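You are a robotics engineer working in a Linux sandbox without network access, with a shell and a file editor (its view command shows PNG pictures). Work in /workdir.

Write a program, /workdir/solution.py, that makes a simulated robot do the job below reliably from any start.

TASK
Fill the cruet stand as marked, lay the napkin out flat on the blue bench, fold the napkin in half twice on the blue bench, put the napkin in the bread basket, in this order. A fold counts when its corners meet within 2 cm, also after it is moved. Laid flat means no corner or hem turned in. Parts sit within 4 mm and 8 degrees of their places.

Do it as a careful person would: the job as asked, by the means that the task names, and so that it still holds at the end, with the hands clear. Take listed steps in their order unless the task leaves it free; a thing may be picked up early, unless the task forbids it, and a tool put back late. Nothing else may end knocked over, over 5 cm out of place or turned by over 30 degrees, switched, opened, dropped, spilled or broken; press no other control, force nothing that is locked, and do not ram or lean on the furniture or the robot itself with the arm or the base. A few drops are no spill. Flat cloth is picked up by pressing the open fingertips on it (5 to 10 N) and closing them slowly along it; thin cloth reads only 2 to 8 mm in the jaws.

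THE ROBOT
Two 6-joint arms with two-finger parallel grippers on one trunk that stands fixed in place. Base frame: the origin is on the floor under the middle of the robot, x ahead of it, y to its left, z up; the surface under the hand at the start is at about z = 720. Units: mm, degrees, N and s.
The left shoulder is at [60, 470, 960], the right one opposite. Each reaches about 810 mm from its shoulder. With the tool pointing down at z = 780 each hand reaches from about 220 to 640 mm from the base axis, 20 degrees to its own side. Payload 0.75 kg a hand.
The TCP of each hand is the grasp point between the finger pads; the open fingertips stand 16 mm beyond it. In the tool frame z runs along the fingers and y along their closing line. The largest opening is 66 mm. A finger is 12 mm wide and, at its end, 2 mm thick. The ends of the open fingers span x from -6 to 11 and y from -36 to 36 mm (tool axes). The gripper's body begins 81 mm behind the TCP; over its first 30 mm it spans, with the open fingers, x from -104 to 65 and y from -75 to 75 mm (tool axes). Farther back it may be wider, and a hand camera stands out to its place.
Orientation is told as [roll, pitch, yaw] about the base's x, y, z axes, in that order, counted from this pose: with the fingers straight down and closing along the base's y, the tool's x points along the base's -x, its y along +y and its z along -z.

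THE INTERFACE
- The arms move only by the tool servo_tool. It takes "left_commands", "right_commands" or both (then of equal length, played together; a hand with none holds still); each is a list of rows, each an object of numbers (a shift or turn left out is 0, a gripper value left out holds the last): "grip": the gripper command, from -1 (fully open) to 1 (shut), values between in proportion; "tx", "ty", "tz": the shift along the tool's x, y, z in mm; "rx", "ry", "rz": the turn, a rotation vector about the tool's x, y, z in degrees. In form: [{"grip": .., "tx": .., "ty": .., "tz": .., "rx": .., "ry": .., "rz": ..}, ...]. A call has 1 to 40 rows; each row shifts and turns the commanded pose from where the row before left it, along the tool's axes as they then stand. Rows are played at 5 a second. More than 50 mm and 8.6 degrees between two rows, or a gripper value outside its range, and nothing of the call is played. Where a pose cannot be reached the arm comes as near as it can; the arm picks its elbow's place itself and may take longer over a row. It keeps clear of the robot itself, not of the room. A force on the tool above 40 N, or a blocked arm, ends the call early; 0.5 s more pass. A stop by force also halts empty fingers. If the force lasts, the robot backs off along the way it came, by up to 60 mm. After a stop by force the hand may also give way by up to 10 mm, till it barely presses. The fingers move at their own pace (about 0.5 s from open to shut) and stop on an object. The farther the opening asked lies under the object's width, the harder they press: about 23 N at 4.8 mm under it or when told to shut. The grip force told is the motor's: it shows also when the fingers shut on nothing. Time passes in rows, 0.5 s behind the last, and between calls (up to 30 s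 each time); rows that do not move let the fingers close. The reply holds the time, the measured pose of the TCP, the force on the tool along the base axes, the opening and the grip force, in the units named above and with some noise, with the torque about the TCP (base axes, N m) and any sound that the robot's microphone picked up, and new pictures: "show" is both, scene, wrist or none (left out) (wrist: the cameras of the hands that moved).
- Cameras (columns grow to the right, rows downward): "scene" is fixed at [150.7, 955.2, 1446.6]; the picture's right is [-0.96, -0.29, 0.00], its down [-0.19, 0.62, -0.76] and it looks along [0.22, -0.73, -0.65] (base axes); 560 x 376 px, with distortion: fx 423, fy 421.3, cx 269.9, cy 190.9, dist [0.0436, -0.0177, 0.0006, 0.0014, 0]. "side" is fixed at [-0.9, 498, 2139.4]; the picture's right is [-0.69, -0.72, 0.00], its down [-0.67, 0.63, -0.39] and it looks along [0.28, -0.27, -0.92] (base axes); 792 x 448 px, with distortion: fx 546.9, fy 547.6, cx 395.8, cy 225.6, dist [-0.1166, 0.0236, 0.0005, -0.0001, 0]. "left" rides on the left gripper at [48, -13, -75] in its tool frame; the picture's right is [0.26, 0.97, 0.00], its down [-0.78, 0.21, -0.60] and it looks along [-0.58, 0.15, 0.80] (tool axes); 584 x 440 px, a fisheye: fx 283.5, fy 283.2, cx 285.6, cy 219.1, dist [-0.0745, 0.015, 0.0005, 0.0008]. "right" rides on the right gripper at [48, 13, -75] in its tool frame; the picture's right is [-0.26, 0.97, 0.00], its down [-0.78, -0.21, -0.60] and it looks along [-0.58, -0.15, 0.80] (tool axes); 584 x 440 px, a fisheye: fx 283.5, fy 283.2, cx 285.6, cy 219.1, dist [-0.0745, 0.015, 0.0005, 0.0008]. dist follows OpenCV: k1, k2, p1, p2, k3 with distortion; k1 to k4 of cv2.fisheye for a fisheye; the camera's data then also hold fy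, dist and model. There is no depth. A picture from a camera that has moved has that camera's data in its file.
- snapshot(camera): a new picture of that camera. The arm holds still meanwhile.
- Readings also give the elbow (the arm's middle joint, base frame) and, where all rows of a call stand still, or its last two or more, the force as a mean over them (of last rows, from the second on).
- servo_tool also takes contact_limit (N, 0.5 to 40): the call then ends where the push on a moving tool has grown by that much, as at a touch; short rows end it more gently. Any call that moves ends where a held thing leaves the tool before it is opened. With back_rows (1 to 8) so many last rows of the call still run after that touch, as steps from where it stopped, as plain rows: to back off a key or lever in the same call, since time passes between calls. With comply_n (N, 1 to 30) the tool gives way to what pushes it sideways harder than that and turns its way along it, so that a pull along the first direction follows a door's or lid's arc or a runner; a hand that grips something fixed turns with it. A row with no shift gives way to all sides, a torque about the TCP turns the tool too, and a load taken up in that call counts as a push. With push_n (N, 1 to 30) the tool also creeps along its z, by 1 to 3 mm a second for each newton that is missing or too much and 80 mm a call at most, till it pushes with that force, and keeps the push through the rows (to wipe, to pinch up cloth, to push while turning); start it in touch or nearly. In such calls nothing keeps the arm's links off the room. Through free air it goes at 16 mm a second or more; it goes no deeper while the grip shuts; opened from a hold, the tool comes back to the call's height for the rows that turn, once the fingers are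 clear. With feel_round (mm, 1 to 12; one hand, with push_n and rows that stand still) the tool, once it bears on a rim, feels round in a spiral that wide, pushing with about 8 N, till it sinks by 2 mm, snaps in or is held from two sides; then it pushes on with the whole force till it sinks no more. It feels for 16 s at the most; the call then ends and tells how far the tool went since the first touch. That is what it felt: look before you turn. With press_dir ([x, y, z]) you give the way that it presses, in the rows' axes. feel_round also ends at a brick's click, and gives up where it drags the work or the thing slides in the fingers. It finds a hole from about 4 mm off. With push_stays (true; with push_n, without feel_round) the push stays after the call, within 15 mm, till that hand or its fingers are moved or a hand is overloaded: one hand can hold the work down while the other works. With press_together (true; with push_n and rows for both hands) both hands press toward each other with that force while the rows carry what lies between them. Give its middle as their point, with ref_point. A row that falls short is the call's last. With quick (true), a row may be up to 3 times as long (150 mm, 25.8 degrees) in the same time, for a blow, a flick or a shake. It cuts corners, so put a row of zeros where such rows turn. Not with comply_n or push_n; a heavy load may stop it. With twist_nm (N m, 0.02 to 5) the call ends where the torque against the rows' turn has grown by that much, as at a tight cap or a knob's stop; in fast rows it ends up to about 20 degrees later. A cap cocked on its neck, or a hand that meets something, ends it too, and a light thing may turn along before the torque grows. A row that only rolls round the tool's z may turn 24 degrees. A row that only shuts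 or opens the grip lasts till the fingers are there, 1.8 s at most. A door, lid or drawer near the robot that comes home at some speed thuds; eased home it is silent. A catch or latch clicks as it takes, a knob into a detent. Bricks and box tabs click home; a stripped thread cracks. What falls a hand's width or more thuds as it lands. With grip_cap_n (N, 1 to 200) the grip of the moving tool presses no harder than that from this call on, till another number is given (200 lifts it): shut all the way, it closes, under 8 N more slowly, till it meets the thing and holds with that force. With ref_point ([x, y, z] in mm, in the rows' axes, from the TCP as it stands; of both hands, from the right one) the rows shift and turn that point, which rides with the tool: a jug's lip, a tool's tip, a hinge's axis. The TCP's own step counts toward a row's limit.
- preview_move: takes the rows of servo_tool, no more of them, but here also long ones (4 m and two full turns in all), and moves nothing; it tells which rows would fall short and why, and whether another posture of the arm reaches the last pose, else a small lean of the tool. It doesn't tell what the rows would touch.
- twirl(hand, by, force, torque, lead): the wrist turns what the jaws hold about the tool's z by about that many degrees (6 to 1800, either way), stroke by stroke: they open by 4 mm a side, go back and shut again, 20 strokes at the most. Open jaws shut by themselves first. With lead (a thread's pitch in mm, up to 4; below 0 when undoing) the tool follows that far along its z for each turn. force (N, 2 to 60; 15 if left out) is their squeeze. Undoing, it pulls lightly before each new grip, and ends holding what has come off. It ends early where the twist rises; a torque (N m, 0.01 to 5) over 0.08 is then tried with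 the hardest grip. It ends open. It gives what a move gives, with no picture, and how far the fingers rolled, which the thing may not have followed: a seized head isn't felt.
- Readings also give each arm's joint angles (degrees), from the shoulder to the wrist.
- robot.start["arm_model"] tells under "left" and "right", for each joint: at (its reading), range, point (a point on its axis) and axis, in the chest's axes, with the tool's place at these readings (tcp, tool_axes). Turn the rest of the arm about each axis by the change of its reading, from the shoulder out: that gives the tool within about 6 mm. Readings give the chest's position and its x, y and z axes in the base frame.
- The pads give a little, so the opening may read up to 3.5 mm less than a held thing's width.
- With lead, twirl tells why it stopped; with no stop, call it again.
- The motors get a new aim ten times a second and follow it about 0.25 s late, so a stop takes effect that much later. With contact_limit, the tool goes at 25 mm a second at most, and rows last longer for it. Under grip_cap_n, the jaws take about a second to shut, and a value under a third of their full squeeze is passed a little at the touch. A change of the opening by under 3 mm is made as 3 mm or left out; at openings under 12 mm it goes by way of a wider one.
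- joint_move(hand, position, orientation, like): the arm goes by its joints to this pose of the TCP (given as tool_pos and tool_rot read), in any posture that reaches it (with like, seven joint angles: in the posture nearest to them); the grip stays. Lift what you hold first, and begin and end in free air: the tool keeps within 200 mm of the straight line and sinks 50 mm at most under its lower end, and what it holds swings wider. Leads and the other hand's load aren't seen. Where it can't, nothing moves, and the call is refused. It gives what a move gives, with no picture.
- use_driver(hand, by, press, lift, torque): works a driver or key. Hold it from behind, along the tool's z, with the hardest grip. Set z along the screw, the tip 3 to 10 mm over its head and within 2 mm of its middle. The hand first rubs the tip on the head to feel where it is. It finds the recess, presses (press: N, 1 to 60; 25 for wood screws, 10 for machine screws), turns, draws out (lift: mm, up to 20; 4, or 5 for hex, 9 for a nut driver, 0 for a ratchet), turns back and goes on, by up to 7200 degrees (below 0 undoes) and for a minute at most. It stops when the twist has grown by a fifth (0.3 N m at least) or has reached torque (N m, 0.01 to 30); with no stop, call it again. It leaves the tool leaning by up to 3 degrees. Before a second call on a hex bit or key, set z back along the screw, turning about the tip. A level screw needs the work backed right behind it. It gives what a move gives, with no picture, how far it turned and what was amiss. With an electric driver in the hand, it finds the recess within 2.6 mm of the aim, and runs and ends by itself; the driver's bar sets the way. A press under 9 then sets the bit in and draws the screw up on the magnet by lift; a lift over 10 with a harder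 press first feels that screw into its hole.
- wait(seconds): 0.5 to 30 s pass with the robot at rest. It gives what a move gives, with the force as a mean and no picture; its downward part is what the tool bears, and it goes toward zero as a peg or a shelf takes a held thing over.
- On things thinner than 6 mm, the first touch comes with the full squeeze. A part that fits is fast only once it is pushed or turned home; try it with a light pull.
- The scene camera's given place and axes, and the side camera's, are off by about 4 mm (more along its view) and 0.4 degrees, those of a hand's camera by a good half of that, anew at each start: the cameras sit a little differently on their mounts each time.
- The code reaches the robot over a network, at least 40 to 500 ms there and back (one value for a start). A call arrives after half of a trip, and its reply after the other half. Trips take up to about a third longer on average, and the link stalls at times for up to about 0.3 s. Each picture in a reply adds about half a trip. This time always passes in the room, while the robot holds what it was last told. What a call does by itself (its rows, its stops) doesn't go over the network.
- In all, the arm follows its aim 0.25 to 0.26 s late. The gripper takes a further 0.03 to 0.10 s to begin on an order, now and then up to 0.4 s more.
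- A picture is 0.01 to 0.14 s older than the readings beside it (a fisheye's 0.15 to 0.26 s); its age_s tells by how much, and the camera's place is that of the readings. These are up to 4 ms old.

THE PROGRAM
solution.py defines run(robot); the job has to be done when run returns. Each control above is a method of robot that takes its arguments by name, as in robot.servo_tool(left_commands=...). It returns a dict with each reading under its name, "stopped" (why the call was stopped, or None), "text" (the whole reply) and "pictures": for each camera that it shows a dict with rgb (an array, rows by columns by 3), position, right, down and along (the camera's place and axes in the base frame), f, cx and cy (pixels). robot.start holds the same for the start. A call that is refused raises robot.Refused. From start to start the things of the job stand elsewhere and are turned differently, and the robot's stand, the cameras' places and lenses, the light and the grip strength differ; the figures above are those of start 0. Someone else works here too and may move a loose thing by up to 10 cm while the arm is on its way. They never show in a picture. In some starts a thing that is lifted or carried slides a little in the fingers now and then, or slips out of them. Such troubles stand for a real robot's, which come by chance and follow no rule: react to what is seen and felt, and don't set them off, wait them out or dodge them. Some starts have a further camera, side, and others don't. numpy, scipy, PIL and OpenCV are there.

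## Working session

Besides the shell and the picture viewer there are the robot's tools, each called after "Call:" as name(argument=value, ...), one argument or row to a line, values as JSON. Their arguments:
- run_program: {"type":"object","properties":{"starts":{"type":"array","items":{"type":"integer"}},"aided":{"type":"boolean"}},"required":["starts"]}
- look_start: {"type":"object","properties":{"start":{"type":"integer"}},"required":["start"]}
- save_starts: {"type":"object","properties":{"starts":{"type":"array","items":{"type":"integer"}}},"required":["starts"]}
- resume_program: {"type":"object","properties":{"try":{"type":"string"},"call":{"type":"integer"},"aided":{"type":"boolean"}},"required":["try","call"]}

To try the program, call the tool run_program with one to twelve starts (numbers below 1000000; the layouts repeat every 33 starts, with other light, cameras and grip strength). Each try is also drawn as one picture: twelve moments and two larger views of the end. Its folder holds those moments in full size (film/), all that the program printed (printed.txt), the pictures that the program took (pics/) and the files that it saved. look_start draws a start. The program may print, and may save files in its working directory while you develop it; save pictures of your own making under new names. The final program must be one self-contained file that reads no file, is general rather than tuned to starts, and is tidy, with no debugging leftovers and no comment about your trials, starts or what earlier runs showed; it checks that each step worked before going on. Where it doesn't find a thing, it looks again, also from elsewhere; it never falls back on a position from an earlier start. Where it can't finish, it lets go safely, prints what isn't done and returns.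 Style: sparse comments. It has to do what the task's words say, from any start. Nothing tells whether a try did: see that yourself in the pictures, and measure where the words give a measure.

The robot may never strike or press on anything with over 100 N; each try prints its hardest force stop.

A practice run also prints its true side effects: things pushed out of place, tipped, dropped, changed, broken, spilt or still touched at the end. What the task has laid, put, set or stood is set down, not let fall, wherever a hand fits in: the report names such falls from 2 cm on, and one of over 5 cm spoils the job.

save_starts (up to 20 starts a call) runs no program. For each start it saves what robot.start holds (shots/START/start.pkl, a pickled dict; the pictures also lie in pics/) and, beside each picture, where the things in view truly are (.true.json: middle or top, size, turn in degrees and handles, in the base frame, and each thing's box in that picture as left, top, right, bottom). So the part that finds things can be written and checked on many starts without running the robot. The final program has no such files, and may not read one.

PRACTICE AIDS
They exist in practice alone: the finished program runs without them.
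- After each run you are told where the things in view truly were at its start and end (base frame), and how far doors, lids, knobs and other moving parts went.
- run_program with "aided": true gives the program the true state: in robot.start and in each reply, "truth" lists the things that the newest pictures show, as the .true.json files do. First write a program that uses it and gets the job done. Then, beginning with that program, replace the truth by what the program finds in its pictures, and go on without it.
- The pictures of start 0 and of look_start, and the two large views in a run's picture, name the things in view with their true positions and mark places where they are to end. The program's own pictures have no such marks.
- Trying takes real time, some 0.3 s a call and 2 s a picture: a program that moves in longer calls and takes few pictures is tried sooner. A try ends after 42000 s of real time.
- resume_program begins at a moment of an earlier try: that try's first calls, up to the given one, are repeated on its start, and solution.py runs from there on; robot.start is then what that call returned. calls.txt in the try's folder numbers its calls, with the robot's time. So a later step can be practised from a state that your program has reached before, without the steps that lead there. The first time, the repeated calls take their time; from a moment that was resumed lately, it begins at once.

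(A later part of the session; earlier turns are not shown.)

```bash
cd /workdir; cat dev/parts/70_cloth.py; cat dev/parts/80_job.py
```

```text
# ---------------------------------------------------------------- handling the napkin

BITE = 45.0
INSET = 15.5
HANG = 285.0
HEM = 15.0
BACK, DRAG = 16.0, 24.0
FLIP_SPIN = 45.0
RIDGE_FORCE = 7


class Hold:
    """A pinch at a point; its fingers close along a heading, which leads into the cloth."""

    def __init__(self, arm, point, inward, yaw, pitch, width=BITE):
        self.arm, self.point, self.inward = arm, np.asarray(point, float), inward
        self.yaw, self.pitch, self.width = yaw, pitch, width
        self.spin, self.last_pitch = 0, pitch
        self.shut = self.point + width / 2 * toward(inward)

    def pose(self, xy, height=0, spin=0, pitch=None):
        yaw = self.yaw + spin
        axes = tool_axes([0, self.pitch if pitch is None else pitch, yaw])
        return tipped(at_height(xy, TOUCH_Z + height), axes, yaw)

    def carried(self, xy, height, spin=0, pitch=None):
        return leaned(self.arm, self.pose(xy, height, spin, pitch))


class Hands:
    def __init__(self, rig, survey):
        self.rig, self.survey, self.room = rig, survey, survey.room
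        self.width, self.chance = BITE, np.random.default_rng(0)

    def look(self, target):
        arms = self.rig.arms
        self.rig.travel({arm: [within_reach(arm, raised(arm.goal, max(0, 930 - arm.goal[2])), 3),
                               self.survey.overview(arm, target)] for arm in arms}, 220, {arm: -1 for arm in arms})
        return [self.rig.look(arm) for arm in arms]

    def see(self, tag="look"):
        for target in ([430.0, 0], [400.0, -150], [400.0, 150]):
            napkin = Napkin(self.look(np.array(target)), self.room)
            if napkin.area > 0.08 * SIDE ** 2:
                self.debug(tag, napkin)
                return napkin
        raise Unfinished("the napkin was not found")

    def stereo_poses(self, arm, point):
        radial = heading(point - arm.shoulder[:2])
        aside = np.r_[85 * toward(radial + 90), 0, 0, 0, 0]
        for distance, slant in itertools.product(range(200, 400, 25), (5, 15, -5, 25, 35)):
            pose = viewpoint(arm, at_height(point, BENCH_Z), radial, slant, distance)
            if all(in_reach(arm, pose + way * aside, 6) and self.room.clearance(arm, pose + way * aside, 66) > 20
                   for way in (-1, 0, 1)):
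                return pose - aside, pose + aside
        raise Mishap("the napkin could not be seen from near")

    def peer(self, points):
        """For each hand, two pictures of its point from near."""
        poses = {arm: self.stereo_poses(arm, point) for arm, point in points.items()}
        views = {arm: [] for arm in points}
        for side in (0, 1):
            self.rig.travel({arm: [pair[side]] for arm, pair in poses.items()}, 220, {arm: -1 for arm in points})
            for arm in points:
                views[arm].append(self.rig.look(arm))
        return views

    def level_pitches(self, arm, xy, yaw, width):
        """The tilts at which both fingertips can be set on a point, the least first."""
        for pitch in sorted(range(-48, 49, 6), key=abs):
            pose = tipped(at_height(xy, TOUCH_Z), tool_axes([0, pitch, yaw]), yaw)
            if in_reach(arm, pose, 4) and self.room.clearance(arm, pose, width) > 5:
                yield pitch

    def holds(self, arm, point, inward, width=BITE, leeway=(0,), tilts=1):
        """Possible pinches at a point, with their costs, the cheapest first."""
        radial, found = heading(point - arm.shoulder[:2]), []
        for off, flip in itertools.product(leeway, (0, 180)):
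            yaw = radial + wrap(inward + off - 90 + flip - radial)
            for pitch in itertools.islice(self.level_pitches(arm, point, yaw, width), tilts):
                cost = abs(off) + 0.7 * abs(pitch) + 0.1 * abs(yaw - radial)
                found.append((cost, Hold(arm, point, inward + off, yaw, pitch, width)))
        return sorted(found, key=lambda entry: entry[0])

    def pairs(self, options):
        """Pinches for both hands that leave each other room."""
        for pair in sorted(itertools.product(*options), key=lambda pair: pair[0][0] + pair[1][0]):
            holds = [hold for _, hold in pair]
            if between_hands(self.rig.arms, [hold.pose(hold.point) for hold in holds], holds[0].width) > 30:
                yield holds

    def touch_down(self, poses, force=7):
        """Lowers the fingertips till both bear on what is under them; returns the goals that keep them so."""
        pushes = {arm: arm.give(-(force[arm] if isinstance(force, dict) else force) * UP) for arm in poses}
        goals = {arm: pose + pushes[arm] for arm, pose in poses.items()}
        for _ in range(6):
            self.rig.move({arm: [goal] for arm, goal in goals.items()}, 40, pressing=True)
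            done = True
            for arm, pose in poses.items():
                now = arm.pose()
                held, roll = now[2] - goals[arm][2], pose[3] - now[3]
                if held < -0.6 * pushes[arm][2]:
                    goals[arm][2], done = now[2] + pushes[arm][2], False
                if abs(roll) > 0.2:
                    goals[arm][3], done = goals[arm][3] + roll, False
            if done:
                break
        return goals

    def work_jaws(self, goals, inward, width, draw=0):
        """Shuts or opens the jaws on the bench; the finger that lies toward inward stands still, or draws back."""
        travel = max(abs(width - arm.width) for arm in goals)
        done = np.r_[np.linspace(0, 1, int(travel / 4.5) + 2)[1:], 1, 1]
        paths, grips = {}, {}
        for arm, goal in goals.items():
            closing = tool_axes(goal[3:])[:, 1]
            shift = closing * (closing[:2] @ inward[arm]) * ((arm.width - width) / 2 - draw)
            paths[arm] = goal + done[:, None] * np.r_[shift, 0, 0, 0]
            grips[arm] = arm.grip + done * (grip_for(width) - arm.grip)
        self.rig.play(paths, grips, pressing=True)

    def unload(self, arms):
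        self.rig.play({arm: [raised(arm.pose(), rise) for rise in (-2, 1, 1, 1, 3)] for arm in arms}, pressing=True)

    def lift_off(self, arms):
        self.unload(arms)
        self.rig.travel({arm: [within_reach(arm, raised(arm.pose(), 70), 3)] for arm in arms})

    def approach(self, poses, width):
        rig = self.rig
        rig.travel({arm: [within_reach(arm, raised(pose, 180) + [0, 40 * arm.side, 0, 0, 0, 0], 4), raised(pose, 60)]
                    for arm, pose in poses.items()}, 220, {arm: grip_for(width) for arm in poses})
        rig.travel({arm: [raised(pose, 12)] for arm, pose in poses.items()}, 90)

    def bite(self, poses, inward, width, force=7):
        """Presses the open fingertips on the cloth and gathers it between them."""
        self.rig.settle(list(poses), 1.5, 3)
        goals = self.touch_down(poses, force)
        self.work_jaws(goals, inward, width)
        self.unload(poses)

    def pinch(self, poses, inward, width, force=7):
        self.approach(poses, width)
        self.debug("hover")
        self.bite(poses, inward, 0, force)
        print("pinch", [(arm.width, tip_of(arm.pose()).round(1)) for arm in poses])

    def fits(self, holds, route, width=4):
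        arms = [hold.arm for hold in holds]
        return all(all(in_reach(arm, pose, 3) and self.room.clearance(arm, pose, width) > 4 for arm, pose in zip(arms, poses))
                   and (len(arms) == 1 or between_hands(arms, poses, width) > 22) for poses in route)

    def carry(self, holds, route, speed=150, **options):
        stopped = self.rig.move({hold.arm: poses for hold, poses in zip(holds, zip(*route))}, speed, **options)
        if stopped or min(hold.arm.width for hold in holds) < 0.6:
            print("lost", stopped, [hold.arm.width for hold in holds])
            raise Mishap("the napkin could not be carried")

    def put_down(self):
        """Lowers whatever cloth is still held to the bench and lets go."""
        rig = self.rig
        holding = [arm for arm in rig.arms if arm.grip > 0 and arm.width > 0.6]
        for arm in rig.arms:
            if arm not in holding:
                self.survey.go(arm, self.survey.parking(arm), 66)
        routes = {}
        for arm in holding:
            tip = tip_of(arm.pose())
            xy = tip[:2] if len(holding) == 2 else np.array([400, 110 * arm.side])
            routes[arm] = [leaning(arm, at_height(np.maximum(xy, (290, -999)), z), arm.goal[5])
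                           for z in (tip[2], TOUCH_Z + 25)]
        if routes:
            rig.move(routes, 120)
            rig.set_grip({arm: grip_for(40) for arm in holding})
            rig.travel({arm: [within_reach(arm, raised(arm.pose(), 70), 3)] for arm in holding})

    def bar(self, holds, middle, span, height, across=90, share=1):
        """Poses for both hands with their fingertips on a level line, by that share turned for laying."""
        return [hold.carried(np.asarray(middle) + hold.arm.side * span / 2 * toward(across), height, share * hold.spin,
                             hold.pitch + share * (hold.last_pitch - hold.pitch)) for hold in holds]

    def lay_route(self, holds, span, way, flip):
        """From hanging to lying; it drags the hem a little where it first touches."""
        bar = lambda x, height: self.bar(holds, [x, 0], span, height)
        lasts = range(int(min(590, self.room.ledge[0] - 75)), 500, -15) if way > 0 else range(285, 340, 10)
        for last in lasts:
            pitches = [next(self.level_pitches(hold.arm, [last, hold.arm.side * span / 2], hold.yaw + hold.spin, 25), None)
                       for hold in holds]
            if None in pitches:
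                continue
            for hold, pitch in zip(holds, pitches):
                hold.last_pitch = pitch
            for first in range(215, 260, 15) if way > 0 else range(int(min(660, self.room.ledge[0] - 25)), 540, -15):
                route = [bar(first, HANG + 15), bar(first + way * 70, HANG - 28), bar(last - way * (DRAG + 10 * flip), 30)]
                if self.fits(holds, route):
                    return route
        return None

    def land(self, holds, poses, way=0):
        """Sets the pinched tips down moving backward, so that they trail outward, and unrolls the pinch."""
        rig = self.rig
        inward = {hold.arm: toward(hold.inward + hold.spin) for hold in holds}
        back = lambda hold, pose, by, height: hold.pose(tip_of(pose)[:2] + by * inward[hold.arm], height, hold.spin,
                                                        hold.last_pitch)
        rig.settle(list(inward), 3, 2)
        self.carry(holds, [[back(hold, pose, by, height) for hold, pose in zip(holds, poses)]
                           for by, height in ((2, 18), (BACK, 3))], 40, pressing=True)
        goals = self.touch_down({hold.arm: back(hold, pose, BACK, 0) for hold, pose in zip(holds, poses)}, 4)
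        self.debug("landed")
        self.work_jaws(goals, inward, min(holds[0].width + 4, 66), BACK)
        if way:
            rig.move({arm: [arm.goal + [way * (DRAG + 3), 0, 0, 0, 0, 0]] for arm in inward}, 50, pressing=True)
        self.lift_off(inward)

    def take(self, holds):
        floor = lambda point: (BASKET_FLOOR - BENCH_Z) * self.room.in_basket(point)
        self.pinch({hold.arm: hold.pose(hold.point, floor(hold.point)) for hold in holds},
                   {hold.arm: toward(hold.inward) for hold in holds}, holds[0].width)

    def corner_holds(self, arm, corner, count=6):
        point = corner.tip + (INSET + self.width / 2) * toward(corner.inward)
        return self.holds(arm, point, corner.inward, self.width, (0, 15, -15, 30, -30, 45, -45))[:count]

    def plan_spread(self, corners, body, flip):
        arms = self.rig.arms
        way = 1 if wrap(heading(body - corners[1].tip) - heading(corners[0].tip - corners[1].tip)) > 0 else -1
        for holds in itertools.islice(self.pairs(list(map(self.corner_holds, arms, corners))), 8):
            for hold, corner in zip(holds, corners):
                hold.spin = wrap(90 + 90 * way + hold.arm.side * way * (FLIP_SPIN if flip else 45) - corner.inward)
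            if not self.lay_route(holds, 250, -way if flip else way, flip):
                continue
            line, middle = holds[0].shut - holds[1].shut, (holds[0].shut + holds[1].shut) / 2
            route = [self.bar(holds, middle + f * ([420, 0] - middle), norm(line) - 6 * f, 60 + 280 * f,
                              heading(line) + f * wrap(90 - heading(line)), f) for f in np.linspace(0, 1, 5)]
            if self.fits(holds, route):
                return holds, route, -way if flip else way, flip
        return None

    def stretch(self, holds, span):
        arms = self.rig.arms
        for want in np.arange(span + 6, 345, 12):
            self.carry(holds, [self.bar(holds, [420, 0], want, 340)], 60, pressing=True)
            span = norm(tip_of(arms[0].pose()) - tip_of(arms[1].pose()))
            if want - span > 5:
                break
        print("span", span.round(), [arm.width for arm in arms])
        return span - 2

    def spread(self, holds, route, way, flip):
        """Lifts the napkin by two tips, draws it taut between them and lays it out."""
        self.take(holds)
        self.carry(holds, route[:1], 90)
        self.carry(holds, route[1:])
        span = self.stretch(holds, norm(holds[0].shut - holds[1].shut))
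        lay = self.lay_route(holds, span, way, flip)
        if lay is None:
            raise Mishap("the napkin could not be carried")
        self.carry(holds, [[raised(pose, 30) for pose in lay[0]], lay[0]])
        self.rig.settle(self.rig.arms, 4, 2)
        self.debug("start")
        self.carry(holds, lay[1:], 120)
        self.debug("laid")
        self.land(holds, lay[-1], 0 if flip else way)

    def plan_trail(self, corner, twist):
        options = sorted((entry for arm in self.rig.arms for entry in self.corner_holds(arm, corner)), key=lambda entry: entry[0])
        for _, hold in options:
            side = hold.arm.side
            first = np.array([290.0, -150 * side])
            for last in np.array([[570, 220], [570, 180], [570, 140], [520, 140]]) * [1, side]:
                hold.spin = wrap(heading(first - last) - hold.inward + twist)
                hold.last_pitch = next(self.level_pitches(hold.arm, last, hold.yaw + hold.spin, 50), None)
                if hold.last_pitch is None:
                    continue
                above = np.array([400.0, 0])
                route = [[hold.carried(hold.shut, 60)], [hold.carried(hold.shut + 0.5 * (above - hold.shut), 300)],
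                         [hold.carried(above, 450, hold.spin / 2, 0)], [hold.carried(first, 440, hold.spin, 0)],
                         [hold.carried(first + 0.2 * (last - first), 340, hold.spin, 0)],
                         [hold.carried(last, 30, hold.spin, hold.last_pitch)]]
                if self.fits([hold], route):
                    return [hold], route
        return None

    def trail(self, holds, route):
< truncated lines 288-324 >
... raise Unfinished("the napkin lies where it cannot be picked up")

    def unfold(self, napkin, tips):
        """Opens a folded napkin by its top layer, whose own corners lie near these points."""
        self.width = 40
        corners = [Corner(napkin, np.argmin(norm(napkin.outline - tip))) for tip in tips]
        for corner in corners:
            corner.tip = corner.tip + 8 * toward(corner.inward)
        plans = (self.plan_spread(pair, napkin.middle, False) for pair in itertools.permutations(corners, 2))
        if plan := next(filter(None, plans), None):
            self.spread(*plan)
        elif plan := self.plan_trail(corners[0], 0):
            self.trail(*plan)
        print("unfold", plan and len(plan[0]))
        return [tip_of(hold.arm.goal)[:2] for hold in plan[0]] if plan else []

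    def touches(self, arm, points, beside=None):
        """Ways to lead the shut fingertips through points on the bench, the most upright first."""
        radial, found = heading(np.mean(points, 0) - arm.shoulder[:2]), []
        leans = [np.zeros(3)] + [np.r_[tilt * toward(radial + 90 + way), 0]
                                 for tilt in (10, 20, 30, 40) for way in range(0, 360, 45)]
        for yaw in radial + np.array([0, 45, -45, 90, -90, 135, -135]):
            route, cost = [], 0.1 * abs(yaw - radial)
            for xy in points:
                for lean in leans:
                    pose = tipped(at_height(xy, TOUCH_Z), turn(lean) @ tool_axes([0, 0, yaw]), yaw)
                    if in_reach(arm, pose, 4) and self.room.clearance(arm, pose, 4) > 5 and (
                            beside is None or between_hands((arm, self.rig.other(arm)), (pose, beside), 4) > 15):
                        route.append(pose)
                        cost += norm(lean) / len(points)
                        break
            if len(route) == len(points):
                found.append((cost, np.array(route)))
        return sorted(found, key=lambda entry: entry[0])

    def bear_down(self, poses, forces):
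        """Sets shut fingertips on the bench; returns by how much each goal lies off its pose."""
        rig = self.rig
        rig.travel({arm: [within_reach(arm, raised(pose, 130) + [0, 40 * arm.side, 0, 0, 0, 0], 4), raised(pose, 14)]
                    for arm, pose in poses.items()},
                   200, {arm: 1 for arm in poses})
        rig.settle(list(poses), 3, 2)
        goals = self.touch_down(poses, forces)
        return {arm: goals[arm] - pose for arm, pose in poses.items()}

    def stroke(self, tracks, force=4):
        """Draws the cloth along the bench under shut fingertips, through each hand's points."""
        rig = self.rig
        options = {arm: self.touches(arm, points) for arm, points in tracks.items()}
        if not all(options.values()):
            return False
        routes = {arm: found[0][1] for arm, found in options.items()}
        offsets = self.bear_down({arm: route[0] for arm, route in routes.items()}, force)
        starts = {arm: tip_of(arm.pose()) - tip_of(route[0]) for arm, route in routes.items()}
        rig.move({arm: route[1:] + offsets[arm] for arm, route in routes.items()}, 50, pressing=True)
        for _ in range(2):
            lags = {arm: (tip_of(route[-1]) + starts[arm] - tip_of(arm.pose()))[:2] for arm, route in routes.items()}
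            print("lags", list(lags.values()))
            if max(map(norm, lags.values())) > 2:
                rig.move({arm: [arm.goal + np.r_[np.clip(lags[arm], -5, 5), 0, 0, 0, 0]] for arm in routes}, 50, pressing=True)
        self.lift_off(routes)
        return True

    def free(self, middle, across, length, depth, margin=3):
        """Whether a rectangle of bench is clear; its length runs along across."""
        local = box_surface((-length / 2, length / 2), (-depth / 2, depth / 2), (0, 0), 20)
        points = local @ about_z(across).T + at_height(middle, BENCH_Z + 10)
        return self.room.gap(points).min() > margin and points[:, 0].min() > self.room.front

    def fold_route(self, holds, end, across, ahead, drag):
        """Lifts a ridge till both halves hang, and lays them down behind it."""
        line, middle = holds[0].point - holds[1].point, (holds[0].point + holds[1].point) / 2
        span, hang = norm(line), SIDE / 2 - holds[0].width / 2
        start = end - (hang + drag) * ahead
        if not self.free((start + end) / 2 + 10 * ahead, across, span + 2 * HEM, hang + drag + 20):
            return None
        for hold in holds:
            hold.spin = across - heading(line)
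        bar = lambda at, height, share=1: self.bar(holds, at, span, height, across - (1 - share) * holds[0].spin, share)
        route = [bar(middle, 50, 0), bar(middle, hang + 45, 0)]
        route += [bar(middle + f * (start - middle), hang + 45, f) for f in (0.25, 0.5, 0.75, 1)]
        route += [bar(start, hang + 18), bar(start + (drag + 20) * ahead, hang - 25), bar(end - 10 * ahead, 20), bar(end, 8)]
        route += [bar(end + 25 * ahead, 9), bar(end + 25 * ahead, 70)]
        return route if self.fits(holds, route[::-1][:2], 22) and self.fits(holds, route[::-1][2:]) else None

    def plan_fold(self, points, width, places):
        line = heading(points[0] - points[1])
        options = [self.holds(arm, point, line + 90, width, tilts=9) for arm, point in zip(self.rig.arms, points)]
        pairs, kinds = [], set()
        for holds in self.pairs(options):
            kind = tuple(round(hold.yaw) for hold in holds)
            if kind not in kinds:
                kinds.add(kind)
                pairs.append(holds)
        for place, holds in itertools.product(places, pairs):
            route = self.fold_route(holds, *place)
            if route:
                print("fold", place, [(round(h.yaw), h.pitch) for h in holds])
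                return holds, route
        return None

    def fold(self, holds, route):
        rig, arms = self.rig, self.rig.arms
        self.pinch({hold.arm: hold.pose(hold.point) for hold in holds}, {arm: np.zeros(2) for arm in arms}, holds[0].width, RIDGE_FORCE)
        self.debug('pinched')
        self.carry(holds, route[:2], 80)
        print([arm.width for arm in arms])
        self.carry(holds, route[2:7], 120)
        rig.settle(arms, 3, 2)
        self.debug("start")
        self.carry(holds, route[7:10], 90)
        self.debug("laid")
        rig.settle(arms, 2, 2)
        rig.set_grip({arm: grip_for(22) for arm in arms}, 2)
        rig.travel(dict(zip(arms, zip(*route[10:]))), 80)

    def first_places(self):
        places = [(abs(side) + 0.5 * abs(x - 400) + 3 * tilt + 2 * (60 - drag) + 0.3 * abs(side), x, side, tilt, far, drag)
                  for x in range(370, 461, 15) for side in range(-60, 91, 15) for tilt in (5, 15, 25, 35) for far in (1, -1)
                  for drag in (60, 40, 25)]
        for _, x, side, tilt, far, drag in sorted(places):
            across = 90 - far * (90 - tilt)
            ahead = toward(90 + far * tilt)
            yield np.array([x, side]) + 60 * ahead, across, ahead, drag

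    def smooth_out(self, napkin, way):
        """Draws the far hem outward or the near one inward, and its corners apart."""
        far_left, near_left, near_right, far_right = napkin.upright
        ends = np.array([far_left, far_right] if way > 0 else [near_left, near_right])
        along = unit(ends[0] - ends[1])
        out = way * toward(heading(along) - 90)
        starts = ends - 34 * out - 36 * np.array([along, -along])
        travel = min(35, self.room.ledge[0] - 12 - ends[:, 0].max() if way > 0 else starts[:, 0].min() - 266)
        if travel < 12:
            return False
        apart = np.clip(SIDE + 6 - norm(ends[0] - ends[1]), 0, 30) / 2
        print("smooth", way, round(travel), round(apart))
        return self.stroke({arm: [start, start + travel * out + arm.side * apart * along]
                            for arm, start in zip(self.rig.arms, starts)})

    def unfurl(self, tip, inward, blunt):
        """Pins the cloth behind a turned-in tip with one finger and wipes the tip outward with the other."""
        start = tip + (blunt / 2 + 12) * inward
        options = [entry for arm in self.rig.arms
                   for entry in self.holds(arm, start - 30 * inward, heading(inward), 66, (0, 15, -15), 3)]
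        for _, hold in sorted(options, key=lambda entry: entry[0]):
            arm, way = hold.arm, toward(hold.inward)
            axes = turn(3 * np.cross(UP, np.r_[way, 0])) @ tool_axes(hold.pose(start)[3:])
            pose = tipped(at_height(hold.point + 30 * way, TOUCH_Z), axes, hold.yaw)
            if in_reach(arm, pose, 3):
                print("unfurl", tip.round(), round(blunt), arm.name, hold.pitch, round(hold.inward - heading(inward)))
                self.survey.park(self.rig.other(arm))
                self.approach({arm: pose}, 0)
                self.rig.settle([arm], 1.5, 3)
                self.work_jaws(self.touch_down({arm: pose}, 4), {arm: way}, 66)
                self.lift_off([arm])
                return True
        return False

    def flatten(self, napkin, last=()):
        way, strokes, wiped, areas, misses = 1, 0, [], [], 0
        for step in range(60):
            napkin = self.see() if step or last else napkin
            if napkin.is_flat():
                return napkin
            try:
                fresh = [tuck for tuck in napkin.tucks(26, 85) if all(norm(tuck[0] - point) > 60 for point in wiped)]
                wiped += [point for point, _, _ in fresh]
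                if [tuck for tuck in fresh if self.unfurl(*tuck)]:
                    continue
                if napkin.is_open() and strokes < 3:
                    way = -way if strokes else np.sign(last[0][0] - napkin.middle[0]) if last else 1
                    strokes += 1
                    if self.smooth_out(napkin, way) or self.smooth_out(napkin, way := -way):
                        continue
                under = [point for point, _, _ in napkin.tucks(BLUNT, 62) if napkin.area > 0.93 * SIDE ** 2]
                areas.append(napkin.area / SIDE ** 2)
                stuck = len(areas) > 2 and areas[-1] < min(0.7, areas[-3] + 0.1)
                self.width = (BITE, 66, 56)[misses % 3]
                last = self.open_out(napkin, under or last, bool(under), stuck * self.chance.choice((90, -90)),
                                     0.3 * stuck + 0.3 * (misses // 2))
                strokes, wiped, misses, areas = 0, [], 0, [] if stuck else areas
            except Mishap:
                self.put_down()
                misses, areas = misses + 1, areas[:-1]
        raise Unfinished("the napkin could not be laid flat")

    def halve(self, napkin, width=66, beyond=4):
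        points = napkin.midline(HEM, 14)
        points += beyond * toward(heading(points[0] - points[1]) - 90)
        plan = self.plan_fold(points, width, self.first_places())
        if plan is None:
            raise Mishap("the napkin could not be carried")
        self.fold(*plan)
        return self.see("fold1")


# ---------------------------------------------------------------- the job

class Job:
    def __init__(self, robot):
        self.rig = Rig(robot)
        self.survey = Survey(self.rig)
        self.mover = Mover(self.rig, self.survey)
        self.filler = Filler(self.rig, self.survey, self.mover)
        self.hands = Hands(self.rig, self.survey)
        self.folder = Folder(self.hands)

    def fold_twice(self, napkin):
        """Returns the napkin as it then lies, and whether it is folded twice."""
        napkin = self.hands.halve(napkin)
        for _ in range(3):
            if not napkin.is_strip():
                break
            if self.folder.fold_over(napkin):
                napkin = self.hands.see("fold2")
                return napkin, napkin.is_square()
            napkin = self.hands.see("fold1")
        return napkin, False

    def stow(self, napkin):
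        """Returns the napkin as it then lies, and whether that is folded in the basket."""
        self.survey.park(self.rig.left)
        self.survey.see_basket()
        self.folder.turn_stack(napkin)
        for _ in range(3):
            napkin = self.hands.see("turned")
            if not napkin.is_square():
                break
            if self.folder.stow(napkin):
                napkin = self.folder.see_stowed()
                return napkin, napkin.is_square() and self.survey.room.in_basket(napkin.outline)
        return napkin, False

    def do_napkin(self):
        napkin = self.hands.see()
        for _ in range(6):
            try:
                napkin, done = self.fold_twice(self.hands.flatten(napkin))
                if done:
                    napkin, done = self.stow(napkin)
                if done:
                    return
            except Mishap as mishap:
                print("mishap", mishap)
                self.hands.put_down()
                napkin = self.hands.see()
        raise Unfinished("the napkin is not folded in the basket")

    def clear_bench(self):
        self.survey.park(self.rig.left)
        self.survey.see_basket()
        self.survey.park(self.rig.right)
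        self.survey.find_stand()
        self.mover.make_room()

    def free_hands(self):
        if self.filler.held:
            self.filler.recover()
        self.hands.put_down()

    def attempt(self, step):
        """Carries out a step, beginning it again after a mishap."""
        for _ in range(3):
            try:
                return step()
            except Mishap as mishap:
                trouble = mishap
                with contextlib.suppress(Mishap):
                    self.free_hands()
        raise Unfinished(trouble)

    def finish(self):
        self.mover.put_back()
        napkin = self.folder.see_stowed()
        self.survey.park(self.rig.right)
        if not (napkin.is_square() and self.survey.room.in_basket(napkin.outline)):
            raise Unfinished("the napkin does not look neatly folded in the basket")

    def give_up(self, troubles):
        for step in (self.free_hands, self.mover.put_back):
            with contextlib.suppress(*troubles):
                step()


def run(robot):
    job = Job(robot)
    steps = {"filling the cruet stand": lambda: job.filler.fill(job.survey.begin()),
             "making room on the bench": job.clear_bench,
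             "spreading and folding the napkin and putting it in the basket": job.do_napkin,
             "putting the stand and the basket back": job.finish}
    troubles = (Unfinished, Mishap, robot.Refused, ValueError, IndexError, cv2.error)
    for index, step in enumerate(steps.values()):
        try:
            job.attempt(step)
        except troubles as trouble:
            job.give_up(troubles)
            print("Stopped: %s. Not done: %s." % (trouble, "; ".join(list(steps)[index:])))  # keep
            return
    print("The cruet stand is filled and the folded napkin is in the bread basket.")  # keep
```

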